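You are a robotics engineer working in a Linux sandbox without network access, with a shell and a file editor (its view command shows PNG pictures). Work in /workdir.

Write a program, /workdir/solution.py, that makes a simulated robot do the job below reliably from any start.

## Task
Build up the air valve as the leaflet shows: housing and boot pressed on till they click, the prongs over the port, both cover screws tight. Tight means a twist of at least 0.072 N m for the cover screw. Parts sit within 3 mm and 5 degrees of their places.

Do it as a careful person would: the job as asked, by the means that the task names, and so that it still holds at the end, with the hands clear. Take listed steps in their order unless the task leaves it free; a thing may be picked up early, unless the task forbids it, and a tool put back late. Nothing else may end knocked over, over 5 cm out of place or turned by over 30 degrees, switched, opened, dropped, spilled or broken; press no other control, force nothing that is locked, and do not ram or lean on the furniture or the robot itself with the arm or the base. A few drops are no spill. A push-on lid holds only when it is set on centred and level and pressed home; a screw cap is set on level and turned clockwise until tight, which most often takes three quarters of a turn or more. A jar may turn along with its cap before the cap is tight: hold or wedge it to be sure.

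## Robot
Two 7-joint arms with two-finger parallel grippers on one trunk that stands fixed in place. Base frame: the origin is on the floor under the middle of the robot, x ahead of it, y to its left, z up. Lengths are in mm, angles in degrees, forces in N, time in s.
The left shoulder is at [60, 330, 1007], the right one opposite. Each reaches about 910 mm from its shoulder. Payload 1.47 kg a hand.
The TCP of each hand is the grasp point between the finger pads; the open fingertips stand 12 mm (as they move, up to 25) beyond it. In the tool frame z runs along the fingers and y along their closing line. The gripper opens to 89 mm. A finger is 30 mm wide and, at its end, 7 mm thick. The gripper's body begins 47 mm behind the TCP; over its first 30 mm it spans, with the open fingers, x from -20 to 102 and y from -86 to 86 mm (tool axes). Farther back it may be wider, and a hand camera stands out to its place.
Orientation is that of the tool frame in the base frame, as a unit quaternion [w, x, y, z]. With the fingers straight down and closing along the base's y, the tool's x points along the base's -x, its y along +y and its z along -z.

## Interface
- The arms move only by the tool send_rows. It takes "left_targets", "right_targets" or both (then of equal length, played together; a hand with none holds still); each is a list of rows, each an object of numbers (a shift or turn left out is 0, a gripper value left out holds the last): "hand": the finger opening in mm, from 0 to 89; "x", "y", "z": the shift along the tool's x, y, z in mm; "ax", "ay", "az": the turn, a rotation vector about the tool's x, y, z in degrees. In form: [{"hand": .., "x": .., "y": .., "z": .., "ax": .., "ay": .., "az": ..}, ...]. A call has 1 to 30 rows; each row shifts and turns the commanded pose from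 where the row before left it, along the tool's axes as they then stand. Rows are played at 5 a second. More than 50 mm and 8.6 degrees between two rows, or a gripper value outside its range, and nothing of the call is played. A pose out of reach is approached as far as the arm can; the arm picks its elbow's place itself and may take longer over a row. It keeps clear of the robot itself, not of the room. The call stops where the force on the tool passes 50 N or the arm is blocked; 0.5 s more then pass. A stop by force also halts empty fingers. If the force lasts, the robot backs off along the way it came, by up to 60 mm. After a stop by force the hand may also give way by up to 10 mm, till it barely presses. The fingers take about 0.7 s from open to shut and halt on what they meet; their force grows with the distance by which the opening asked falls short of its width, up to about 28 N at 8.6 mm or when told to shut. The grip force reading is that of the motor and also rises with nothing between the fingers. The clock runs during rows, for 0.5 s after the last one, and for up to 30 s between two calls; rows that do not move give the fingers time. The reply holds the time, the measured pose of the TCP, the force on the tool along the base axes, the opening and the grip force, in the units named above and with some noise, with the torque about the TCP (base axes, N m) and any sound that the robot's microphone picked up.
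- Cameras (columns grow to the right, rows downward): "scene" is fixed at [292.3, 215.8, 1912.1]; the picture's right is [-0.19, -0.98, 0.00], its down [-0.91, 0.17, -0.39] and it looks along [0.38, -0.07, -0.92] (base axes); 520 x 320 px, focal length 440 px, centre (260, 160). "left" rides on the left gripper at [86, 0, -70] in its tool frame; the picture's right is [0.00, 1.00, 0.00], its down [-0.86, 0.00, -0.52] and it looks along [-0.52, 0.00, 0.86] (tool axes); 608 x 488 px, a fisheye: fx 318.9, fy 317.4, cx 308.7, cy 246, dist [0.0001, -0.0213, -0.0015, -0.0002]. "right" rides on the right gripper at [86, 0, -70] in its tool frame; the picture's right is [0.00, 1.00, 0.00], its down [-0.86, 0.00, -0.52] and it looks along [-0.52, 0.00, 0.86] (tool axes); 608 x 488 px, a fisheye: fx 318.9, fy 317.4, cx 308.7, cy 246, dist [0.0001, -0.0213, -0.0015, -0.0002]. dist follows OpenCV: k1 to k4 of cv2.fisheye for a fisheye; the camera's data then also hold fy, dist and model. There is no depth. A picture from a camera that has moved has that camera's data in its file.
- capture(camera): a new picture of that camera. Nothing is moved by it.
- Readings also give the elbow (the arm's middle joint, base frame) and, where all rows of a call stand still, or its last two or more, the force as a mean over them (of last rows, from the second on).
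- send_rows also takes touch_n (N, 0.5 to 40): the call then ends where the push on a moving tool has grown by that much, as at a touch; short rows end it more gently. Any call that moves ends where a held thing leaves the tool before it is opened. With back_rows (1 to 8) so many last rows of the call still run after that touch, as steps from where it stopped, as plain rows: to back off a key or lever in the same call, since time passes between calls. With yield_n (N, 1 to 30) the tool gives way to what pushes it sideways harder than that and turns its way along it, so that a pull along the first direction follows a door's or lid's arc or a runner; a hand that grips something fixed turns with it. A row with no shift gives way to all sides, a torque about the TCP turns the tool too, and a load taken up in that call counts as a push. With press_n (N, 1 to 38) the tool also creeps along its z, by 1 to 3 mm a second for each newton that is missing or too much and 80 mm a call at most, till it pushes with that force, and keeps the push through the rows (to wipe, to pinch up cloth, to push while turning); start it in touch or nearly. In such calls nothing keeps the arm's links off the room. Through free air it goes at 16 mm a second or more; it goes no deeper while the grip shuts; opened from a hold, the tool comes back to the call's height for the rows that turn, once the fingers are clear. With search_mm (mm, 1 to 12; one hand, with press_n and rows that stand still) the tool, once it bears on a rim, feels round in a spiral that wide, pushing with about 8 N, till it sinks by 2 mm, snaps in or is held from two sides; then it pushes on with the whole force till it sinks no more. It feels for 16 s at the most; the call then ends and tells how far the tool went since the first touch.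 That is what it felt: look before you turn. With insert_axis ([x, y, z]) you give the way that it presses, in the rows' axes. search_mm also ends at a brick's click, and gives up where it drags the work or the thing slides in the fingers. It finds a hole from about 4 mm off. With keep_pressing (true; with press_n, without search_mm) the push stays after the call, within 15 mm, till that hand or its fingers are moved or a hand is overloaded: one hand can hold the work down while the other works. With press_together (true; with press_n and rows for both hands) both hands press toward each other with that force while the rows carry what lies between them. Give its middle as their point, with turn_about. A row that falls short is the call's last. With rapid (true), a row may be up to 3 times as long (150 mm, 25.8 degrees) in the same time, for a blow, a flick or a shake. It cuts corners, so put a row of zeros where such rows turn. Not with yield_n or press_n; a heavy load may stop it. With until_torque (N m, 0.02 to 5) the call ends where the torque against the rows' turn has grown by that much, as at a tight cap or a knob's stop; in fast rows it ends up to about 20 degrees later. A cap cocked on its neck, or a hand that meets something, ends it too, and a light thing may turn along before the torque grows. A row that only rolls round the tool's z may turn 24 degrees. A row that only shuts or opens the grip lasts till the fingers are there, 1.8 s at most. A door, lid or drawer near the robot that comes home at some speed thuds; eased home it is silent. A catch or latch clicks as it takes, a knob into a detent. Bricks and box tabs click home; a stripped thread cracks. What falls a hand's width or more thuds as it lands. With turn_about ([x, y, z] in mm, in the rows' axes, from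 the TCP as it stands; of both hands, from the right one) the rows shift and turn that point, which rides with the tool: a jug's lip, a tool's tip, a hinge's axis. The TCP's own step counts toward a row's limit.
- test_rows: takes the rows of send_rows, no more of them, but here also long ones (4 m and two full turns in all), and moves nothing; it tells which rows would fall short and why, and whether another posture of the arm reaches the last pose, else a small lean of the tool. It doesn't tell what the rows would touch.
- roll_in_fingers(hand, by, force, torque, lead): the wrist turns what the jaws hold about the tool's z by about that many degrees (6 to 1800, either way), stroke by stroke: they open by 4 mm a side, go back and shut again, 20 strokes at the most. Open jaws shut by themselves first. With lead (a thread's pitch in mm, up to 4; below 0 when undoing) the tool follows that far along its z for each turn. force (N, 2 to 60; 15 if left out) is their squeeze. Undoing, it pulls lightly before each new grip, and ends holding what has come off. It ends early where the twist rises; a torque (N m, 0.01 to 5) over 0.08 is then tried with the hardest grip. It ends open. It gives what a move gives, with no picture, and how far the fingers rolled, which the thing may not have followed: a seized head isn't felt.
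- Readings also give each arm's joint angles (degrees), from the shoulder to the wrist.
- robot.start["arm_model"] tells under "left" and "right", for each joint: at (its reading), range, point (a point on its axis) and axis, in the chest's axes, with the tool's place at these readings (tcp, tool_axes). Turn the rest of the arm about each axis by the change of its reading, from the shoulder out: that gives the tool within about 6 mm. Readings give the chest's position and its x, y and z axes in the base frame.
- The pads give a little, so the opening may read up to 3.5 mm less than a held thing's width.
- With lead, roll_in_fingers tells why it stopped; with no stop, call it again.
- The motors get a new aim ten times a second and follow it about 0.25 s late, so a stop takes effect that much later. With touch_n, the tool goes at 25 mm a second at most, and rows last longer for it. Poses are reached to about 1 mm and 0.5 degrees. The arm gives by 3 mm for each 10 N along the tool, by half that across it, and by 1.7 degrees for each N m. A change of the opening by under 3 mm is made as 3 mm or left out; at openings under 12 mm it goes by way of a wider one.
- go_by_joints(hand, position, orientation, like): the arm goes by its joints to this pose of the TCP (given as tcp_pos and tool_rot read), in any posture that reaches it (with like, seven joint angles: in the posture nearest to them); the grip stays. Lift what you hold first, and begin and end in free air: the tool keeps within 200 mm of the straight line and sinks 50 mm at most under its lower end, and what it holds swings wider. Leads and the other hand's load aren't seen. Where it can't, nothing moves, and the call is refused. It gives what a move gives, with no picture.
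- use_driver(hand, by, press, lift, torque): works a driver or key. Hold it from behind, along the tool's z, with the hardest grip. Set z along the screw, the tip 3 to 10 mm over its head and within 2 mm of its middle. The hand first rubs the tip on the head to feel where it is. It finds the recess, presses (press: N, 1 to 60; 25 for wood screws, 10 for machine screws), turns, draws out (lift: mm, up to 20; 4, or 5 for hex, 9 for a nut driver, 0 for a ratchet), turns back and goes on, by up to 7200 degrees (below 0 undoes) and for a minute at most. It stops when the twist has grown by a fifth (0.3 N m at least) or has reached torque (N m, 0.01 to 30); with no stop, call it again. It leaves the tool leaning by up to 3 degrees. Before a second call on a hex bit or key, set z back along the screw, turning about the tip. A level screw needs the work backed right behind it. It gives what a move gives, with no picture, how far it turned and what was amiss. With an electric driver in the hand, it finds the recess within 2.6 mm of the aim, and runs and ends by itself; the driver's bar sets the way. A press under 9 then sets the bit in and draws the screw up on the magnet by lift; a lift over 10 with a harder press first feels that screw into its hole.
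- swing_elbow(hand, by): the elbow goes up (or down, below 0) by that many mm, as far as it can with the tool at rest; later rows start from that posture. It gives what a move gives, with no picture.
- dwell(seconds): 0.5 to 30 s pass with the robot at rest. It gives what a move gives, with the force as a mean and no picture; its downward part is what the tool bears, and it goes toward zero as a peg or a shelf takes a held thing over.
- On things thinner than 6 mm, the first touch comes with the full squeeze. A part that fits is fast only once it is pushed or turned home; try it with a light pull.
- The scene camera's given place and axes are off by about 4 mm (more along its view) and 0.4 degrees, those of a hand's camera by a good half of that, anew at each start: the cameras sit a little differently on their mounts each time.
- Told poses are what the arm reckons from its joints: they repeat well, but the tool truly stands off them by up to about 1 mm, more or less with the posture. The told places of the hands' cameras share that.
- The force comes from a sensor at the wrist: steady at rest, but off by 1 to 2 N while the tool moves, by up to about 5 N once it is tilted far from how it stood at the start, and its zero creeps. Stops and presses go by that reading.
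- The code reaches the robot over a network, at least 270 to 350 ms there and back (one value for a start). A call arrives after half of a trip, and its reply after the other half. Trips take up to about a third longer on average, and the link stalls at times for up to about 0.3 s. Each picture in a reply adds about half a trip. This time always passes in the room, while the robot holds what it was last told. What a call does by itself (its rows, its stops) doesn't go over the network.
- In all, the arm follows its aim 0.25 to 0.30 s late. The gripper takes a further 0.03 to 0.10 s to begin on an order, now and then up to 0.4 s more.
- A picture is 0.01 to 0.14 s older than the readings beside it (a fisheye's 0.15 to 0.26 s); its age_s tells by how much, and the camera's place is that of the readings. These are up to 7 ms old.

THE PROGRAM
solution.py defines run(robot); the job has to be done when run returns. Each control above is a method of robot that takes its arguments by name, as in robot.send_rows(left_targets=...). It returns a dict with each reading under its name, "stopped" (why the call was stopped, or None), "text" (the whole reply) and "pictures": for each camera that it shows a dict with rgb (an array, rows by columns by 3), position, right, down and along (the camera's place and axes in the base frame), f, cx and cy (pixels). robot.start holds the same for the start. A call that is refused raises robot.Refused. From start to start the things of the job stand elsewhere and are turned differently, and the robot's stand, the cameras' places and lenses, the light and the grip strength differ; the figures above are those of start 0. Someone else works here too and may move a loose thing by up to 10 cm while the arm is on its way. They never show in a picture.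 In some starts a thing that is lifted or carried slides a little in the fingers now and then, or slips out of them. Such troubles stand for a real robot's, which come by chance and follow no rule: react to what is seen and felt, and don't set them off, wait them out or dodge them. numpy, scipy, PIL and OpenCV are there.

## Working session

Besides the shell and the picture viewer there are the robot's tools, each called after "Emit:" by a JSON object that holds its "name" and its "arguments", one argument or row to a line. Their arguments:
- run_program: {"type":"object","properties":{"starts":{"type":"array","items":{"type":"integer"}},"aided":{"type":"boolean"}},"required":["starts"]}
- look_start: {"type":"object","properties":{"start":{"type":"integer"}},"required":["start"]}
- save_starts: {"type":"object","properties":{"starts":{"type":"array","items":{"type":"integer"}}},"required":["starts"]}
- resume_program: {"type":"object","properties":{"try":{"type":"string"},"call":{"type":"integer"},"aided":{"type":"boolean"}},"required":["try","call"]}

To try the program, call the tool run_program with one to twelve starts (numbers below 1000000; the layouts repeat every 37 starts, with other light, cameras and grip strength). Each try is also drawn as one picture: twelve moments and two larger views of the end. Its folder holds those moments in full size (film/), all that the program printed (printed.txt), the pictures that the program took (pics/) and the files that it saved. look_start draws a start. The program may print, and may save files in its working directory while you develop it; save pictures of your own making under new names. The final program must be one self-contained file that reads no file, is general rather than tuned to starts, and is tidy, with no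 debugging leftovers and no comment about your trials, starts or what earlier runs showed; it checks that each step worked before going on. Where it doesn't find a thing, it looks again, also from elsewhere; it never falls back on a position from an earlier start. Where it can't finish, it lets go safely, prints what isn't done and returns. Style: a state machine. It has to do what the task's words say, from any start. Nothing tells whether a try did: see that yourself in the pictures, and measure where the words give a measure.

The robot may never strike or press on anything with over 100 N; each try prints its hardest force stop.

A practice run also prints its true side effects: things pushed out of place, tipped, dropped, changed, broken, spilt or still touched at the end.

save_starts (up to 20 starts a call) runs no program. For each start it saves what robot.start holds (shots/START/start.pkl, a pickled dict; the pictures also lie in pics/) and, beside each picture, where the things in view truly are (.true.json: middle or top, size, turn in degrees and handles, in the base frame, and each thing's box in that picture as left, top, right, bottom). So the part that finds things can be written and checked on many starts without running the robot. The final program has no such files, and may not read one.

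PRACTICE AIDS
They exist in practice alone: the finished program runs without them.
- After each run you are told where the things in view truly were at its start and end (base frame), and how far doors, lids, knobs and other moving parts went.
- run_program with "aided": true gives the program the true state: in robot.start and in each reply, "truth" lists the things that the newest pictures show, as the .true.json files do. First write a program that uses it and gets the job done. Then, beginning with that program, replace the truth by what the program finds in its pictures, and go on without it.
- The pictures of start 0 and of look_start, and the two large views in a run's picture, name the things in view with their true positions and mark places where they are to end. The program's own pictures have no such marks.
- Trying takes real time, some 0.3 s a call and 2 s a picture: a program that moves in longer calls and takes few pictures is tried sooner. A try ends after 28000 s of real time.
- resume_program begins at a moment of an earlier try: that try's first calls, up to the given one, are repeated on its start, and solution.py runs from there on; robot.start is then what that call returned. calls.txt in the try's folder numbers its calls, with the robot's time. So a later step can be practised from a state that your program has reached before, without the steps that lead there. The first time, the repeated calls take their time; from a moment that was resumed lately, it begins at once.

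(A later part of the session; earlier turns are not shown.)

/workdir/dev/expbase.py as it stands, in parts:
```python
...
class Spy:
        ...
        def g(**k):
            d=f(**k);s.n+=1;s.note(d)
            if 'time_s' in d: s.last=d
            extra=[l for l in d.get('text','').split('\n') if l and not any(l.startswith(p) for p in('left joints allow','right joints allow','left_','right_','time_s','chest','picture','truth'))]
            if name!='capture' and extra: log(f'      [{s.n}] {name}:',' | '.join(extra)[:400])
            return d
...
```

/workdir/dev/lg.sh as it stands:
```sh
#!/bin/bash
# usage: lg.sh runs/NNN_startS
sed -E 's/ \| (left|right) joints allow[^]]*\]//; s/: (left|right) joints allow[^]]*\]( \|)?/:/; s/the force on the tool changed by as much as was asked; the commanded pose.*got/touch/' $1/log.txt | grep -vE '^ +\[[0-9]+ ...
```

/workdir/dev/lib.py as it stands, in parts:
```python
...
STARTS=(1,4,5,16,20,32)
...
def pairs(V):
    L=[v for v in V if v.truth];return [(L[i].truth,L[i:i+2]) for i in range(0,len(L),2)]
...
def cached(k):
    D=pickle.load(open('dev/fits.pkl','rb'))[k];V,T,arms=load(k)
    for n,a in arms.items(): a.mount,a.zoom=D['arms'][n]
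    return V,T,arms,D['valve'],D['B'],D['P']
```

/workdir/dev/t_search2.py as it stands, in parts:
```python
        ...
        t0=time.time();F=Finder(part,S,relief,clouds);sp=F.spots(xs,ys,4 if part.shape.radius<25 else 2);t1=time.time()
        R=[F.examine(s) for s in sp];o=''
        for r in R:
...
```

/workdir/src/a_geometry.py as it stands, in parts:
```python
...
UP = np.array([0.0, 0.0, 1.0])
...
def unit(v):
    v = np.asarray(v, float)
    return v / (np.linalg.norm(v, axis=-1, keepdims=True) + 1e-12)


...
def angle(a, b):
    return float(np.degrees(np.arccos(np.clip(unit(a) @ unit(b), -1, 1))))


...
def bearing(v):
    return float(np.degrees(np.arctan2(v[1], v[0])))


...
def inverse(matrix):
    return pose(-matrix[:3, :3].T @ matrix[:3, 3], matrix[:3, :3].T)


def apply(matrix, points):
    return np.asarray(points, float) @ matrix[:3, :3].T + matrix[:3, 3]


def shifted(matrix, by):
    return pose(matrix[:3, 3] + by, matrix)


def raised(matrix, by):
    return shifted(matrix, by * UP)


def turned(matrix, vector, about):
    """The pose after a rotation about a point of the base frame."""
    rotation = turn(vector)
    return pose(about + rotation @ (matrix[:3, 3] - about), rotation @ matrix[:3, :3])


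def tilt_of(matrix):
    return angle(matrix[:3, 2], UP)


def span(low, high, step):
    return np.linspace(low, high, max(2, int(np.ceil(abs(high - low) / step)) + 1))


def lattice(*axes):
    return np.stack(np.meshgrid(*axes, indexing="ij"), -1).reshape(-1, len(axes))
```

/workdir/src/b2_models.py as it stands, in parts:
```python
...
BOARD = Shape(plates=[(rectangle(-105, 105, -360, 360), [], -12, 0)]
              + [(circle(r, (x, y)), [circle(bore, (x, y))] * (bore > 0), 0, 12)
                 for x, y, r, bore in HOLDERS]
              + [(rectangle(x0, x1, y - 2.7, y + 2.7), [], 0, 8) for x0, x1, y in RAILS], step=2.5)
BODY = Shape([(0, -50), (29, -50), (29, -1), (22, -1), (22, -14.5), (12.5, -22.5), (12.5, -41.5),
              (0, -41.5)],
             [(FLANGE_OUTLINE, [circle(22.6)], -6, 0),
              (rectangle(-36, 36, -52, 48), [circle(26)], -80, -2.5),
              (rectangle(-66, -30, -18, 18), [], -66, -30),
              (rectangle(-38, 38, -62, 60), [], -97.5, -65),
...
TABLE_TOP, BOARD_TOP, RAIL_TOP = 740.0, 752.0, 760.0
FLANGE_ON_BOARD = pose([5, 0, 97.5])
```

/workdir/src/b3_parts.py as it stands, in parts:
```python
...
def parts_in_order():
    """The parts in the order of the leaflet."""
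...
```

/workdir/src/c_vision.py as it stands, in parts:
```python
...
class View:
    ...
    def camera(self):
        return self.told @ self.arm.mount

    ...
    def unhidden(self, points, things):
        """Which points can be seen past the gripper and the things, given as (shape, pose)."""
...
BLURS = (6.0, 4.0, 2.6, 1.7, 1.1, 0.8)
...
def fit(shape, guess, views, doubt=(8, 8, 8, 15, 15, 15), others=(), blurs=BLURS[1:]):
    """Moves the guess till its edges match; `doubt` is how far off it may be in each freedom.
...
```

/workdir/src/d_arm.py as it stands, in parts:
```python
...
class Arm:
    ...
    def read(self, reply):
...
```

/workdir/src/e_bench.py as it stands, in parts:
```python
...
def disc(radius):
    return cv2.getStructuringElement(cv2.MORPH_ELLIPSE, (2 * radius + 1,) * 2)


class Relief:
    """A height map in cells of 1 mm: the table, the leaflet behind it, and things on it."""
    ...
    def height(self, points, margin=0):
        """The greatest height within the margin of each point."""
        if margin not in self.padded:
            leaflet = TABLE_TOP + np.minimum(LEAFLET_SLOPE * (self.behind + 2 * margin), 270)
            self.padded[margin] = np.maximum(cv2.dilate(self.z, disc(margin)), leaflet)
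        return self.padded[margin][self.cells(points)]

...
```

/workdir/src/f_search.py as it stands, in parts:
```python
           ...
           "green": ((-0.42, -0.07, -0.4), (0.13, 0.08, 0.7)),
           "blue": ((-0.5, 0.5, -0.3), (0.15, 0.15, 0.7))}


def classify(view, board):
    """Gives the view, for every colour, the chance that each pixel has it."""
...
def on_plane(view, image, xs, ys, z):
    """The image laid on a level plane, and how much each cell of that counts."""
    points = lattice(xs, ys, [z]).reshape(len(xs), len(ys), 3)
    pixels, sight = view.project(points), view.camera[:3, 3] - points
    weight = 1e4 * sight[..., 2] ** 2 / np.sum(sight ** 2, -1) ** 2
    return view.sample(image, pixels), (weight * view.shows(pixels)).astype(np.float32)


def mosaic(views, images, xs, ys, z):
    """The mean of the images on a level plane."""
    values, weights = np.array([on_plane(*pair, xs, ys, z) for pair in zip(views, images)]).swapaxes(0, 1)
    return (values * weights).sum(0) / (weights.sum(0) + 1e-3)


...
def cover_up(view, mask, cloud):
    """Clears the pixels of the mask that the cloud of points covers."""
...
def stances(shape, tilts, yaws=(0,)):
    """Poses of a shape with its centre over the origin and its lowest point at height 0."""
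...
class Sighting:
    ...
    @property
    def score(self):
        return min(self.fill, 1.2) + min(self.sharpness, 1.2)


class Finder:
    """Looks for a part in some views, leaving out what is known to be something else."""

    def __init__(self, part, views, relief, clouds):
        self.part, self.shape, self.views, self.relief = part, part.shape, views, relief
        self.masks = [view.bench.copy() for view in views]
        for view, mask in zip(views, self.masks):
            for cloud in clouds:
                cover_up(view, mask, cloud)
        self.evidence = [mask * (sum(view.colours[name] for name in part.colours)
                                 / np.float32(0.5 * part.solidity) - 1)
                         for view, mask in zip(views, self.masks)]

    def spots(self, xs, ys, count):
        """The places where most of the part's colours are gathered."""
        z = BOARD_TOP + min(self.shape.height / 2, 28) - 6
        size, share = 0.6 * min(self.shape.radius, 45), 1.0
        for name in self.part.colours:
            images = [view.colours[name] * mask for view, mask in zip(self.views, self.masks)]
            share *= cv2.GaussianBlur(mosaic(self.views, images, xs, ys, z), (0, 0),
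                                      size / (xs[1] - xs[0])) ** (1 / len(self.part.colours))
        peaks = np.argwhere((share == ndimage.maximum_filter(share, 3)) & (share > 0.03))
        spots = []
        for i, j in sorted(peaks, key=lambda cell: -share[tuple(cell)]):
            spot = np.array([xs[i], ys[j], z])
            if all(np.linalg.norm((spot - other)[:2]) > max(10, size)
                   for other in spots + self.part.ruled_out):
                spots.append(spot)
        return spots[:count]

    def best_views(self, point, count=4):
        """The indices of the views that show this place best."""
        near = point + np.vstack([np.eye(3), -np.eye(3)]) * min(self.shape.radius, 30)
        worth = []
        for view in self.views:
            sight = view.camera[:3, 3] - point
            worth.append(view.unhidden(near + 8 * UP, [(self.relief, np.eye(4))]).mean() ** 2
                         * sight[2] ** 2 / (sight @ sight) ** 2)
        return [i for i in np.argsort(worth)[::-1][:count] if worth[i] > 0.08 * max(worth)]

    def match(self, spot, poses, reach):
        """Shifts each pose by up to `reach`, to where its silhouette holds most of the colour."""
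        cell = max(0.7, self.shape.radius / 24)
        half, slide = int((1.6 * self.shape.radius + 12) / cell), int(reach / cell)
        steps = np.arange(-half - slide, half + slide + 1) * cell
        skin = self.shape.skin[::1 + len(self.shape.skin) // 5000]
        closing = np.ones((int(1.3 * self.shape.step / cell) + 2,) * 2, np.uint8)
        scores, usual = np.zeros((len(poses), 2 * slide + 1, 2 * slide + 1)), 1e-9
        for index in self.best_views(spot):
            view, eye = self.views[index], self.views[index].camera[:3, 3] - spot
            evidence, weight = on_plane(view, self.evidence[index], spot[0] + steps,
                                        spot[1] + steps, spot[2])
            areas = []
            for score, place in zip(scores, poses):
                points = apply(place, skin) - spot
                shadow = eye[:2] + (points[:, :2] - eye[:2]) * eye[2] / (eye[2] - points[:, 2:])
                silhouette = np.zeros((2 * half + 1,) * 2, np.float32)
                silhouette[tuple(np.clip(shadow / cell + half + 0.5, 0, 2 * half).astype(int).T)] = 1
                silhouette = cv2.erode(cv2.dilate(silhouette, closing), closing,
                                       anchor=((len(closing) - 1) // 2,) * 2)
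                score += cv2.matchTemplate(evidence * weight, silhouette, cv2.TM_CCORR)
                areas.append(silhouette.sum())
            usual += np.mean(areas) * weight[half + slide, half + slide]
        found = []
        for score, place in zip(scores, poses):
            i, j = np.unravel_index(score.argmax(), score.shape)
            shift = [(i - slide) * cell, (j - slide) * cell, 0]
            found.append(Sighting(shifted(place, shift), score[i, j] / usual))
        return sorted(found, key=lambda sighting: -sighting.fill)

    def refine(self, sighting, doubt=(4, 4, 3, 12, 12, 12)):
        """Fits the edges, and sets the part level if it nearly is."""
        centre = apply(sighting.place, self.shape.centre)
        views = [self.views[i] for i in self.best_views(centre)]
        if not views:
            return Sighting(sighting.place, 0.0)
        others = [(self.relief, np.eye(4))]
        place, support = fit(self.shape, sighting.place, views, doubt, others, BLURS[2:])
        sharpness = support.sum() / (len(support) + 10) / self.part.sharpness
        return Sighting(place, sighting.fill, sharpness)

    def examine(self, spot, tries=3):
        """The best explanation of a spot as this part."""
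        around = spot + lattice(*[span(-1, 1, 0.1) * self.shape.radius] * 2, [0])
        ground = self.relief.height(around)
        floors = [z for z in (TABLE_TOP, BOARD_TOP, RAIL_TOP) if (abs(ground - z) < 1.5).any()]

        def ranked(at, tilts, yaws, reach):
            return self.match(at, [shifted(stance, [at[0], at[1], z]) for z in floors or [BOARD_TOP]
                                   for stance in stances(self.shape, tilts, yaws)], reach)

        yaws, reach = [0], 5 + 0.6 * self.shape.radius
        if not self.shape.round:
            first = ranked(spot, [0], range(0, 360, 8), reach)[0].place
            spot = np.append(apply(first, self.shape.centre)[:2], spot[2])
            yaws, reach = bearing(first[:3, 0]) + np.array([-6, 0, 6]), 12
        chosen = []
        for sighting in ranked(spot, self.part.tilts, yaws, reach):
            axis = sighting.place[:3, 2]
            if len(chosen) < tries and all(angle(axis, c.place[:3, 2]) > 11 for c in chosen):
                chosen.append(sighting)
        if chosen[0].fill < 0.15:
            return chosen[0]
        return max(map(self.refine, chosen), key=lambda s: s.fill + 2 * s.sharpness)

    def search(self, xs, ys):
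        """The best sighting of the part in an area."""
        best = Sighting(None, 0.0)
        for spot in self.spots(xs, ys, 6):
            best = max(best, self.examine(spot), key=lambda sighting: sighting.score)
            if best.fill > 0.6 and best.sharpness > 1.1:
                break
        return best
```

```bash
cd /workdir; python3 - <<'E'
p='/workdir/src/f_search.py';s=open(p).read()
s=s[:s.index('class Finder')]+'''class Finder:
    """Looks for a part in some views, leaving out what is known to be something else."""

    def __init__(self, part, views, relief, clouds):
        self.part, self.shape, self.views, self.relief = part, part.shape, views, relief
        self.cell = max(0.7, self.shape.radius / 24)
        self.half = int((1.6 * self.shape.radius + 12) / self.cell)
        self.skin = self.shape.skin[::1 + len(self.shape.skin) // 5000]
        self.masks = [view.bench.copy() for view in views]
        for view, mask in zip(views, self.masks):
            for cloud in clouds:
                cover_up(view, mask, cloud)
        colours = set(part.colours) | (GREYS if GREYS & set(part.colours) else set())
        self.evidence = [mask * (sum(view.colours[name] for name in colours)
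                                 / np.float32(0.5 * part.solidity) - 1)
                         for view, mask in zip(views, self.masks)]

    def spots(self, xs, ys, count):
        """The places where most of the part's colours are gathered."""
        z = BOARD_TOP + min(self.shape.height / 2, 28) - 6
        size, share = 0.6 * min(self.shape.radius, 45), 1.0
        for name in self.part.colours:
            images = [view.colours[name] * mask for view, mask in zip(self.views, self.masks)]
            share *= cv2.GaussianBlur(mosaic(self.views, images, xs, ys, z), (0, 0),
                                      size / (xs[1] - xs[0])) ** (1 / len(self.part.colours))
        peaks = np.argwhere((share == ndimage.maximum_filter(share, 3)) & (share > 0.03))
        spots = []
        for i, j in sorted(peaks, key=lambda cell: -share[tuple(cell)]):
            spot = np.array([xs[i], ys[j], z])
            if all(np.linalg.norm((spot - other)[:2]) > max(10, size)
                   for other in spots + self.part.ruled_out):
                spots.append(spot)
        return spots[:count]

    def best_views(self, point, count=4):
        """The indices of the views that show this place best."""
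        near = point + np.vstack([np.eye(3), -np.eye(3)]) * min(self.shape.radius, 30)
        worth = []
        for view in self.views:
            sight = view.camera[:3, 3] - point
            worth.append(view.unhidden(near + 8 * UP, [(self.relief, np.eye(4))]).mean() ** 2
                         * sight[2] ** 2 / (sight @ sight) ** 2)
        return [i for i in np.argsort(worth)[::-1][:count] if worth[i] > 0.08 * max(worth)]

    def patches(self, spot, slide):
        """For each good view: the eye's offset, the evidence round the spot, and its weight."""
        steps = np.arange(-self.half - slide, self.half + slide + 1) * self.cell
        for i in self.best_views(spot):
            evidence, weight = on_plane(self.views[i], self.evidence[i], spot[0] + steps,
                                        spot[1] + steps, spot[2])
            yield self.views[i].camera[:3, 3] - spot, evidence * weight, weight.mean()

    def silhouette(self, place, spot, eye):
        points = apply(place, self.skin) - spot
        shadow = eye[:2] + (points[:, :2] - eye[:2]) * eye[2] / (eye[2] - points[:, 2:])
        cells = np.clip(shadow / self.cell + self.half + 0.5, 0, 2 * self.half).astype(int)
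        image = np.zeros((2 * self.half + 1,) * 2, np.float32)
        image[cells[:, 0], cells[:, 1]] = 1
        size = 2 * int(0.65 * self.shape.step / self.cell + 1) + 1
        return cv2.morphologyEx(image, cv2.MORPH_CLOSE, np.ones((size, size), np.uint8))

    def match(self, spot, poses, reach):
        """Shifts each pose by up to `reach`, to where its silhouette holds most of the colour."""
        slide = int(reach / self.cell)
        scores, usual = np.zeros((len(poses), 2 * slide + 1, 2 * slide + 1)), 1e-9
        for eye, evidence, weight in self.patches(spot, slide):
            silhouettes = [self.silhouette(place, spot, eye) for place in poses]
            scores += [cv2.matchTemplate(evidence, s, cv2.TM_CCORR) for s in silhouettes]
            usual += np.sum(silhouettes) / len(poses) * weight
        found = []
        for score, place in zip(scores, poses):
            i, j = np.unravel_index(score.argmax(), score.shape)
            shift = self.cell * np.array([i - slide, j - slide, 0])
            found.append(Sighting(shifted(place, shift), score[i, j] / usual))
        return sorted(found, key=lambda sighting: -sighting.fill)

    def fill(self, place):
        """The colour inside the silhouette, less the same colour just outside of it."""
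        spot, total, usual = apply(place, self.shape.centre), 0.0, 1e-9
        for eye, evidence, weight in self.patches(spot, 0):
            inside = self.silhouette(place, spot, eye)
            near, far = (cv2.dilate(inside, disc(int(r / self.cell + 1))) for r in (1.5, 5))
            total += np.sum(evidence * inside - np.maximum(evidence, 0) * (far - near))
            usual += inside.sum() * weight
        return total / usual

    def refine(self, place, doubt=(4, 4, 3, 12, 12, 12)):
        """Fits the edges from this guess."""
        views = [self.views[i] for i in self.best_views(apply(place, self.shape.centre))]
        if not views:
            return Sighting(place, 0.0)
        place, support = fit(self.shape, place, views, doubt, [(self.relief, np.eye(4))],
                             BLURS[2:])
        sharpness = support.sum() / (len(support) + 10) / self.part.sharpness
        return Sighting(place, self.fill(place), sharpness)

    def settle(self, sighting):
        """The part at rest on a level surface, if the pictures agree with that."""
        place, centre = sighting.place, apply(sighting.place, self.shape.centre)
        rest = min((*self.part.rests, 0, 180), key=lambda tilt: abs(tilt - tilt_of(place)))
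        if abs(rest - tilt_of(place)) > 13:
            return sighting
        place = turned(place, unit(np.cross(UP, place[:3, 2])) * (rest - tilt_of(place)), centre)
        lowest = apply(place, self.shape.skin)[:, 2].min()
        floor = min(self.floors(centre), key=lambda z: abs(z - lowest))
        settled = self.refine(raised(place, floor - lowest), (2, 2, 0.02, 0.05, 0.05, 6))
        return settled if settled.merit > sighting.merit - 0.25 else sighting

    def floors(self, spot):
        around = spot + lattice(*[span(-1, 1, 0.1) * self.shape.radius] * 2, [0])
        ground = self.relief.height(around)
        return [z for z in (TABLE_TOP, BOARD_TOP, RAIL_TOP)
                if (abs(ground - z) < 1.5).any()] or [BOARD_TOP]

    def examine(self, spot, tries=3):
        """The best explanation of a spot as this part."""
        def ranked(at, tilts, yaws, reach):
            return self.match(at, [shifted(stance, [at[0], at[1], z]) for z in self.floors(at)
                                   for stance in stances(self.shape, tilts, yaws)], reach)

        yaws, reach = [0], 5 + 0.6 * self.shape.radius
        if not self.shape.round:
            first = ranked(spot, [0], range(0, 360, 8), reach)[0]
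            if first.fill < -0.2:
                return first
            spot = np.append(apply(first.place, self.shape.centre)[:2], spot[2])
            yaws, reach = bearing(first.place[:3, 0]) + np.array([-6, 0, 6]), 12
        sightings, guesses = ranked(spot, self.part.tilts, yaws, reach), []
        if sightings[0].fill < 0.1:
            return sightings[0]
        for tilt in self.part.tilts:
            guesses.append(next(s for s in sightings if abs(tilt_of(s.place) - tilt) < 1))
        for sighting in sightings:
            if len(guesses) < len(self.part.tilts) + tries and all(
                    angle(sighting.place[:3, 2], guess.place[:3, 2]) > 11 for guess in guesses):
                guesses.append(sighting)
        refined = [self.refine(g.place) for g in guesses if g.fill > sightings[0].fill - 0.4]
        return self.settle(max(refined, key=lambda sighting: sighting.merit))

    def search(self, xs, ys, tries=1):
        """The best sighting of the part in an area."""
        best = Sighting(None, 0.0)
        for spot in self.spots(xs, ys, 6):
            best = max(best, self.examine(spot, tries), key=lambda sighting: sighting.merit)
            if best.fill > 0.6 and best.sharpness > 1.1:
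                break
        return best
'''
s=s.replace('''    def score(self):
        return min(self.fill, 1.2) + min(self.sharpness, 1.2)''','''    def merit(self):
        return min(self.fill, 1.5) + 2 * self.sharpness''')
s=s.replace('''           "blue": ((-0.5, 0.5, -0.3), (0.15, 0.15, 0.7))}
''','''           "blue": ((-0.5, 0.5, -0.3), (0.15, 0.15, 0.7))}
GREYS = {"steel", "rubber", "brown"}        # light and shade turn these into one another
''')
open(p,'w').write(s)
p='/workdir/dev/t_search2.py';s=open(p).read()
s=s.replace("r.score","r.merit").replace("F.examine(s)","F.examine(s,1)")
open(p,'w').write(s)
E
cat > dev/t_close.py <<'E'
exec(open('/workdir/dev/lib.py').read())
for k in [int(a) for a in sys.argv[1:]] or STARTS:
    V,T,arms,valve,B,P=cached(k)
    board=valve@inverse(FLANGE_ON_BOARD);board[2,3]=752
    fixed=[apply(board,BOARD.skin),apply(valve,BODY.skin)];relief=Relief(board,fixed);parts={p.name:p for p in parts_in_order()}
    print('== start',k)
    for t,vs in pairs(V):
        for v in vs: classify(v,board)
        o='';c0=np.array(t['centre'])
        riv={'rubber buffer':['dust boot','inlet poppet'],'dust boot':['rubber buffer','inlet poppet'],'cover screw':['plunger'],'plunger':['cover screw'],'inlet poppet':['dust boot','rubber buffer']}
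        for n in [t['name']]+riv.get(t['name'],[]):
            part=parts[n];t0=time.time();F=Finder(part,vs,relief,fixed[1:]);r=F.examine(c0+[2,-2,1],4);c=apply(r.place,part.shape.centre)
            o+=f"{n:14s} {time.time()-t0:.1f} d{c-c0} t{tilt_of(r.place):.0f}/{t['tilt']} f{r.fill:.2f} s{r.sharpness:.2f}" if not o else f" | {n[-6:]} f{r.fill:.2f} s{r.sharpness:.2f}"
        print(o)
E
export OMP_NUM_THREADS=1 OPENBLAS_NUM_THREADS=1; python3 dev/t_close.py 1 4 5 > /tmp/o1 & python3 dev/t_close.py 16 20 32 > /tmp/o2; wait; cat /tmp/o1 /tmp/o2 | grep -v == | sort -s -k1,2
```

```text
cover screw    0.6 d[ 0.02 -1.24 -4.01] t76/80 f2.14 s1.07 | lunger f0.54 s0.33
cover screw    0.8 d[ 0.31 -0.97 -0.4 ] t73/80 f1.98 s0.95 | lunger f0.63 s0.42
cover screw    1.6 d[ 2.71 -0.69 -1.67] t7/21 f1.91 s2.03 | lunger f0.80 s0.88
cover screw    0.5 d[ 0.18 -0.38  0.33] t81/80 f2.44 s0.93 | lunger f0.65 s0.34
cover screw    0.5 d[-0.05  0.17  0.31] t81/80 f2.42 s0.95 | lunger f1.05 s0.38
cover screw    0.6 d[-0.25 -0.57 -0.81] t75/80 f2.14 s1.39 | lunger f1.09 s0.47
cover screw    0.8 d[-0.22  0.36  0.33] t81/80 f2.35 s1.06 | lunger f0.37 s0.41
cover screw    0.6 d[-0.21 -0.11  0.32] t81/80 f2.49 s1.00 | lunger f0.24 s0.49
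cover screw    0.8 d[-0.57  0.6   0.32] t81/80 f1.90 s0.91 | lunger f0.16 s0.36
cover screw    0.5 d[ 0.66 -0.42 -0.82] t78/80 f2.47 s1.01 | lunger f0.71 s0.14
cover screw    0.5 d[ 0.99  0.43 -0.67] t81/79 f1.54 s0.73 | lunger f0.20 s0.43
cover screw    1.2 d[ 0.68  0.48 -0.  ] t180/180 f2.65 s1.22 | lunger f1.19 s0.39
dust boot      1.8 d[ 0.12 -0.58  0.5 ] t0/0 f1.37 s1.22 | buffer f1.05 s0.66 | poppet f1.30 s0.94
dust boot      1.5 d[ 0.41 -0.04  0.5 ] t0/0 f1.44 s1.03 | buffer f1.14 s0.61 | poppet f1.33 s0.82
dust boot      1.9 d[-0.28 -1.   -0.64] t29/31 f1.38 s0.83 | buffer f1.17 s0.48 | poppet f1.28 s0.62
dust boot      2.5 d[-0.05 -0.21 -0.35] t28/30 f1.38 s1.14 | buffer f1.15 s0.79 | poppet f1.21 s0.94
dust boot      1.2 d[-0.68 -0.   -1.62] t180/180 f1.27 s1.16 | buffer f1.12 s0.70 | poppet f1.28 s0.68
dust boot      1.8 d[0.24 0.44 0.5 ] t0/0 f1.18 s1.27 | buffer f0.77 s0.89 | poppet f1.18 s0.95
fibre gasket   1.2 d[-0.06 -1.23 -0.11] t0/0 f1.77 s1.16
fibre gasket   0.8 d[-0.26 -0.4  -0.1 ] t0/0 f1.85 s1.28
fibre gasket   1.0 d[-0.12  0.2  -0.1 ] t0/0 f1.87 s1.30
fibre gasket   1.0 d[ 0.2   0.11 -0.1 ] t0/0 f1.85 s1.20
fibre gasket   0.7 d[-0.29  0.5  -0.1 ] t0/0 f1.83 s1.28
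fibre gasket   0.7 d[ 0.13 -0.27 -0.1 ] t0/0 f1.85 s1.32
inlet poppet   1.6 d[-0.43 -0.88  0.25] t0/0 f0.94 s1.15 | t boot f0.39 s0.80 | buffer f0.24 s0.59
inlet poppet   1.7 d[-0.2  -0.11  0.25] t0/0 f1.03 s1.27 | t boot f0.45 s0.89 | buffer f0.31 s0.80
inlet poppet   2.0 d[-0.3   0.58  0.25] t0/0 f0.93 s1.14 | t boot f0.31 s0.79 | buffer f0.23 s0.50
inlet poppet   2.1 d[-0.02  0.32  0.25] t0/0 f1.03 s1.15 | t boot f0.46 s0.66 | buffer f0.37 s0.50
inlet poppet   2.4 d[-0.48  0.46  0.09] t2/0 f1.02 s1.34 | t boot f0.48 s0.88 | buffer f0.34 s0.70
inlet poppet   1.8 d[0.24 0.06 0.25] t0/0 f0.96 s1.29 | t boot f0.33 s0.83 | buffer f0.20 s0.84
inlet spring   1.2 d[-2.12 -1.94 -5.35] t92/90 f1.26 s0.96
inlet spring   1.2 d[-0.57 -0.43 -1.3 ] t0/0 f1.40 s1.26
inlet spring   2.1 d[-0.63  0.2  -1.3 ] t0/0 f1.42 s1.15
inlet spring   1.3 d[ 0.1  -0.31 -1.3 ] t0/0 f1.39 s1.01
inlet spring   1.0 d[-0.12  0.4  -1.3 ] t0/0 f1.44 s1.35
inlet spring   1.1 d[ 0.41 -0.03 -1.3 ] t0/0 f1.34 s1.34
piston housing 4.7 d[-0.2  -0.93 -2.47] t22/23 f1.85 s1.38
piston housing 4.3 d[-0.51 -0.13 -0.31] t0/0 f2.23 s1.28
piston housing 3.8 d[-0.23  0.02 -0.31] t0/0 f1.74 s1.29
piston housing 4.7 d[ 0.34 -0.35 -0.3 ] t0/0 f2.20 s1.23
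piston housing 4.1 d[-0.31  0.35 -0.32] t0/0 f1.93 s1.24
piston housing 4.0 d[-0.06 -0.14 -0.3 ] t0/0 f2.01 s1.39
piston spring  2.0 d[-0.1  -1.55 -1.8 ] t0/0 f1.46 s1.16
piston spring  1.0 d[-0.34 -0.21 -1.8 ] t0/0 f1.50 s1.49
piston spring  1.1 d[-0.25  0.19 -1.8 ] t0/0 f1.48 s1.19
piston spring  1.2 d[0.36 0.11 0.02] t93/90 f1.48 s1.38
piston spring  0.8 d[ 0.12 -0.48 -2.65] t82/90 f1.46 s1.03
piston spring  1.4 d[ 0.11 -0.27 -1.8 ] t0/0 f1.43 s1.43
plunger        0.4 d[-0.56  1.01 -0.36] t5/0 f0.94 s1.02 |  screw f0.52 s0.73
plunger        0.6 d[-0.2  0.2  0.4] t3/0 f0.90 s1.04 |  screw f0.45 s0.66
plunger        0.6 d[-0.12  0.62 -0.4 ] t0/0 f0.86 s1.26 |  screw f0.49 s0.69
plunger        0.6 d[ 17.27   1.68 -13.02] t90/0 f-0.47 s0.32 |  screw f0.48 s0.58
plunger        0.8 d[ 0.53 -0.38 -0.4 ] t0/0 f0.74 s1.17 |  screw f0.49 s0.77
plunger        0.8 d[-0.11  0.7  -0.4 ] t0/0 f0.54 s1.21 |  screw f0.02 s0.70
rubber buffer  1.3 d[ 0.36 -0.64 -0.5 ] t0/0 f1.08 s1.11 | t boot f1.10 s0.79 | poppet f0.92 s0.71
rubber buffer  1.1 d[ 0.26 -0.16 -0.5 ] t0/0 f1.16 s1.08 | t boot f1.18 s0.75 | poppet f0.88 s0.68
rubber buffer  0.8 d[ 0.05  0.14 -0.5 ] t0/0 f1.13 s1.01 | t boot f1.21 s0.73 | poppet f1.21 s0.70
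rubber buffer  1.3 d[-0.59  0.5  -1.95] t1/0 f1.21 s1.18 | t boot f1.21 s0.78 | poppet f1.23 s0.74
rubber buffer  1.0 d[-0.06 -0.07 -1.84] t1/0 f1.10 s1.17 | t boot f1.10 s0.81 | poppet f0.90 s0.73
rubber buffer  0.9 d[ 0.06  0.57 -0.5 ] t0/0 f1.06 s1.08 | t boot f1.12 s0.69 | poppet f1.11 s0.68
thrust ring    1.1 d[ 0.32 -0.48  0.15] t0/0 f1.48 s1.01
thrust ring    0.7 d[0.37 0.11 0.15] t0/0 f1.50 s0.95
thrust ring    0.8 d[0.02 0.07 0.15] t0/0 f1.46 s1.02
thrust ring    0.9 d[-0.44  0.61 -1.5 ] t2/0 f1.50 s1.14
thrust ring    0.7 d[-0.25  0.08  0.15] t0/0 f1.47 s1.00
thrust ring    0.7 d[0.19 0.68 0.15] t0/0 f1.51 s1.01
top cover      3.3 d[ 1.68 -0.62  0.1 ] t0/0 f1.35 s1.14
top cover      2.2 d[ 0.48 -0.55  0.1 ] t0/0 f1.49 s1.13
top cover      2.3 d[ 0.81 -0.66 -0.01] t11/12 f1.51 s1.08
top cover      2.9 d[-0.97 -0.93  0.1 ] t0/0 f1.50 s0.96
top cover      2.2 d[0.16 0.02 0.1 ] t0/0 f1.50 s1.07
top cover      2.2 d[0.73 0.59 0.1 ] t0/0 f1.47 s1.04
valve piston   1.1 d[-0.25 -1.77 -0.35] t0/0 f1.61 s0.99
valve piston   0.7 d[-0.42  0.01 -0.69] t26/27 f1.72 s1.22
valve piston   1.0 d[-0.18  0.1  -0.35] t0/0 f1.66 s1.08
valve piston   0.7 d[ 0.29  0.25 -0.35] t0/0 f1.76 s1.01
valve piston   0.6 d[-0.25  0.4  -0.35] t0/0 f1.68 s1.26
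valve piston   0.6 d[ 0.01  0.31 -0.35] t0/0 f1.72 s1.13
```

```bash
cd /workdir; for r in 019 020 021 022 024 025; do echo "#### $r"; sed -n '/^def run/,$p' runs/${r}_start35/solution.py | cut -c1-260; done; bash dev/lg.sh runs/021_start35 260 | tail -22; grep -h "joints allow" runs/021_start35/log.txt | head -3
```

```text
#### 019
def run(robot):
    x=X(robot,STATE);A=x.L
    try:
        hole=x.P['hole']
        log(A.reply['left_joint angles'],A.tool[:3,3]-hole,twist_of(A.tool))
        for i in range(3):
            x.roll(A,by=720,lead=0.7,torque=0.078)
            log(A.reply['text'][:1500],A.reply['left_joint angles'])
            x.look(A,'check rolled',at=hole+UP*8,half=20);x.screws(hole)
            if A.reply['stopped'] or A.reply['fingers rolled']<700: break
        x.mark('tight')
        x.roll(A,by=360,lead=0.7,torque=0.1);log(A.reply['text'][:1500]);x.look(A,'check rolled',at=hole+UP*8,half=20);x.screws(hole)
        x.mark('tight2')
        A.play([raised(A.aim,30)]);x.look(A,'check rolled',at=hole+UP*8,half=20)
    finally: x.save()
#### 020
def run(robot):
    x=X(robot,STATE);A=x.L
    try:
        hole=x.P['hole']
        x.roll(A,by=720,lead=0.7,torque=0.078)
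        x.look(A,'check rolled',at=hole+UP*8,half=20);x.screws(hole)
        A.play([A.aim]*3);t0=A.torque.copy();A.grip(0);A.play([A.aim]*3);log('gripped',A.gap,A.torque-t0,A.force)
        for i in range(8):
            A.play([A.aim@pose((0,0,0),turn([0,0,2.5]))]);A.play([A.aim]*2);log(i,twist_of(A.tool),A.torque-t0,A.force)
            if i%2: x.look(A,'rolled');x.screws(hole)
        A.grip(15);x.look(A,'rolled');x.screws(hole)
        for tq in(0.1,0.14,0.2,0.3):
            x.roll(A,by=180,lead=0.7,torque=tq);x.look(A,'check rolled',at=hole+UP*8,half=20);x.screws(hole)
        A.play([raised(A.aim,30)]);x.look(A,'check rolled',at=hole+UP*8,half=20)
    finally: x.save()
#### 021
def run(robot):
    x=X(robot,STATE);A=x.L
    try:
        hole=x.P['hole']
        def spin(n,step,**k):
            t=twist_of(A.tool);d=x.r.send_rows(left_targets=[dict(az=step)]*n,**k);A.read(d);A.aim=A.tool
            log('spin',k,'turned',round(wrap(t-twist_of(A.tool)),1),'tq',A.torque,'grasp',d['left_grasp_force'],A.gap,bool(d['stopped']))
        def yaw():
            x.look(A,'rolled');log('    yaw',x.r.truth['cover screw'][0]['yaw'],x.r.truth['cover screw'][0]['centre'])
        log({k:v for k,v in x.r.start.items() if k not in('pictures','truth','arm_model','text')})
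        T=pose(A.tool[:3,3],tool_rotation(-UP,90))
        spin(8,20);A.move(pose(T[:3,3],A.aim));spin(1,-1);log(twist_of(A.tool));yaw()
        for tq in(.02,.03):
            spin(10,-3,until_torque=tq)
        A.move(T);x.exact(A,T)
        for tq in(.03,.04,.05,.06,.07,.08,.09,.1,.12,.15):
            A.grip(0);spin(10,2,until_torque=tq);A.grip(15);yaw()
        A.play([raised(A.aim,30)]);x.look(A,'check rolled',at=hole+UP*8,half=20);log(x.r.truth['cover screw'],x.r.truth['cross screwdriver'])
    finally: x.save()
#### 022
def run(robot):
    x=X(robot,STATE);A=x.L
    try:
        hole=x.P['hole']
        def spin(n,step,**k):
            t=twist_of(A.tool);d=x.r.send_rows(left_targets=[dict(az=step)]*n,**k);A.read(d);A.aim=A.tool
            log('spin',k,'turned',round(wrap(t-twist_of(A.tool)),1),'tq',A.torque,'grasp',d['left_grasp_force'],A.gap,bool(d['stopped']))
        def yaw():
            x.look(A,'rolled');log('    yaw',x.r.truth['cover screw'][0]['yaw'],x.r.truth['cover screw'][0]['centre'])
        T=pose(A.tool[:3,3],tool_rotation(-UP,90))
        A.play([raised(A.aim,8)]);spin(12,-20);A.move(pose(T[:3,3]+UP*8,A.aim));spin(1,-1);log(twist_of(A.tool));yaw()
        for tq in(.02,.03):
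            spin(10,-3,until_torque=tq)
        A.move(raised(T,8),T);x.exact(A,T)
        for tq in(.03,.04,.05,.06,.07,.08,.09,.1,.12,.15):
            A.grip(0);spin(10,2,until_torque=tq);A.grip(15);yaw()
        A.play([raised(A.aim,30)]);x.look(A,'check rolled',at=hole+UP*8,half=20);log(x.r.truth['cover screw'],x.r.truth['cross screwdriver'])
    finally: x.save()
#### 024
def run(robot):
    x=X(robot,STATE);A=x.L;R=x.R
    try:
        hole=x.P['hole']
        x.roll(A,by=720,lead=0.7,torque=0.078)
        A.grip(0);A.play([A.aim@pose((0,0,0),turn([0,0,a])) for a in range(2,32,2)]);A.grip(15);x.look(A,'r');x.screws(hole)
        A.move(raised(A.aim,40));V=x.peek(A,hole+UP*6,'check screw')
        p,q=fit(SCREW,pose(hole-UP*9),V,doubt=(2,2,2,1,1,1),others=[(COVER,x.P['cover'])],blurs=BLURS[2:]);log('screw',p[:3,3]-hole,q.mean());x.P['screw']=p
        x.aside(A)
        T=pose([520,-150,781],tool_rotation(-UP,90));go(R,raised(T,30),985,55);log(R.feel(T,3),R.grip(0));R.move(raised(R.aim,10),step=4);R.move(raised(R.aim,250))
        T=pose([540,-60,1130],tool_rotation(heading(60),60));joints(x,R,T,[20,10,0,120,40,-55,-20])
        T=pose(hole+UP*(147+40),T);R.move(raised(T,40),T)
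        G=R.tool@pose([-147,0,14],turn([0,90,0]));V=[]
        for b in(-20,-100):
            d=unit(heading(b)-UP*1.3);Rr=tool_rotation(d,b);go(A,pose(hole+UP*45-Rr@[20,0,110],Rr),1000,89);V.append(x.look(A,'check tip',at=hole+UP*45,half=45))
        p,q=fit(DRV,G,V,doubt=(5,5,5,3,3,3),blurs=BLURS);x.P['drv']=inverse(R.tool)@p;log('driver',x.P['drv'][:3,3],x.P['drv'][:3,2],q.mean())
        x.mark('driver')
    finally: x.save()
#### 025
def run(robot):
    x=X(robot,STATE);A=x.L;R=x.R
    try:
        hole=x.P['hole']
        x.roll(A,by=720,lead=0.7,torque=0.078)
        A.grip(0);A.play([A.aim@pose((0,0,0),turn([0,0,a])) for a in range(2,32,2)]);A.grip(15);x.look(A,'r');x.screws(hole)
        A.move(raised(A.aim,40));V=x.peek(A,hole+UP*6,'check screw')
        p,q=fit(SCREW,pose(hole-UP*9),V,doubt=(2,2,2,1,1,1),others=[(COVER,x.P['cover'])],blurs=BLURS[2:]);log('screw',p[:3,3]-hole,q.mean());x.P['screw']=p
        x.aside(A)
        T=pose([520,-150,781],tool_rotation(-UP,90));go(R,raised(T,30),985,55);log(R.feel(T,3),R.grip(0));R.move(raised(R.aim,10),step=4);R.move(raised(R.aim,250))
        R.move(pose([520,-150,1080],tool_rotation(-UP,22)));x.mark('lifted')
        for lean,j6,pos in((0,70,[520,-150,1080]),(30,30,[560,-135,1100]),(60,-10,[600,-120,1130]),(90,-45,[620,-110,1130])):
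            try: joints(x,R,pose(pos,tool_rotation(turn(np.cross(heading(22),UP)*lean)@-UP,22)),[22,-10,0,110,0,j6,0])
            except robot.Refused as e: log('refused',lean)
        T=pose([540,-60,1130],tool_rotation(heading(90),90));R.move(T);log(R.reply['right_joint angles'])
        T=pose(hole+UP*(147+40),T);R.move(raised(T,40),T)
        G=R.tool@pose([-147,0,14],turn([0,90,0]));V=[]
        for b in(-20,-100):
            d=unit(heading(b)-UP*1.3);Rr=tool_rotation(d,b);go(A,pose(hole+UP*45-Rr@[20,0,110],Rr),1000,89);V.append(x.look(A,'check tip',at=hole+UP*45,half=45))
        p,q=fit(DRV,G,V,doubt=(5,5,5,3,3,3),blurs=BLURS);x.P['drv']=inverse(R.tool)@p;log('driver',x.P['drv'][:3,3],x.P['drv'][:3,2],q.mean())
        x.mark('driver')
    finally: x.save()
spin {'until_torque': 0.03} turned -0.0 tq [-0.1  -0.01 -0.04] grasp 28.1 8.7 False
    yaw 118.0 [602.0, 77.0, 900.0]
spin {'until_torque': 0.04} turned 0.0 tq [-0.09 -0.02 -0.06] grasp 27.9 8.7 False
    yaw 118.0 [603.0, 76.0, 900.0]
spin {'until_torque': 0.05} turned 0.0 tq [-0.1  -0.04 -0.02] grasp 28.0 8.7 False
    yaw 118.0 [603.0, 76.0, 900.0]
spin {'until_torque': 0.06} turned 0.0 tq [-0.07 -0.02 -0.03] grasp 27.8 8.7 False
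    yaw 118.0 [603.0, 76.0, 900.0]
spin {'until_torque': 0.07} turned 0.0 tq [-0.15  0.03 -0.04] grasp 28.2 8.7 False
    yaw 118.0 [603.0, 77.0, 900.0]
spin {'until_torque': 0.08} turned -0.2 tq [-0.11 -0.04 -0.03] grasp 27.9 8.7 False
    yaw 118.0 [603.0, 77.0, 900.0]
spin {'until_torque': 0.09} turned 0.2 tq [-0.14 -0.09 -0.04] grasp 28.2 8.7 False
    yaw 118.0 [603.0, 77.0, 900.0]
spin {'until_torque': 0.1} turned 0.0 tq [-0.15 -0.05 -0.03] grasp 27.4 8.7 False
    yaw 118.0 [603.0, 77.0, 900.0]
spin {'until_torque': 0.12} turned 0.0 tq [-0.12  0.02 -0.03] grasp 27.7 8.7 False
    yaw 118.0 [603.0, 77.0, 900.0]
spin {'until_torque': 0.15} turned 0.0 tq [-0.07 -0.03 -0.03] grasp 27.7 8.7 False
    yaw 118.0 [603.0, 77.0, 900.0]
      [539] send_rows: left hand out of reach, approached as far as the arm can: row 1 (row 1: joint 7 at its end (1 is at the shoulder); short by 20.0 mm and 0.0 degrees)
[{'name': 'cover screw', 'centre': [603.0, 77.0, 900.0], 'size': [9.0, 9.0, 18.0], 'yaw': 118.0, 'tilt': 0, 'foot_top_z': [891.0, 909.0]}, {'name': 'cover screw', 'centre': [709.0, 106.0, 743.0], 'size': [9.0, 9.0, 18.0], 'yaw': 0.0, 'tilt': 80, 'foot_top_z': 
{'chest position': [-0.1, -0.0, 1007.0], 'stopped': None, 'time_s': 885.2, 'left_tcp_pos': [602.2, 77.0, 930.4], 'left_tool_rot': [0.002, 0.008, 1.0, 0.004], 'left_ft_force': [0.0, 0.7, -0.4], 'left_mean force': [0.0, 0.69, -0.42], 'left_ft_torque': [-0.08, -0.03, -0.02], 'left_finger_gap': 14.7, 'left_grasp_force': 0.1, 'left_joint angles': [-0.4, 30.3, 33.2, 87.0, -17.8, 67.9, -145.0], 'left_elbow': [246.1, 303.0, 1237.9], 'right_tcp_pos': [380.5, -400.2, 1080.0], 'right_tool_rot': [0.001, 1.0, 0.0, 0.001], 'right_ft_force': [-0.5, 0.1, 0.3], 'right_mean force': [-0.25, 0.17, 0.26], 'right_ft_torque': [-0.01, -0.07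, -0.01], 'right_finger_gap': 88.8, 'right_grasp_force': 0.1, 'right_joint angles': [-141.3, 38.8, 144.7, 124.6, -21.3, 88.6, 10.3], 'right_elbow': [-38.0, -448.1, 1261.9], "left joints allow a turn about the tool's z of": [40.0, -340.0], 'chest axes': [[1.0, 0.0, 0.0], [0.0, 1.0, 0.0], [0.0, 0.0, 1.0]]}
```

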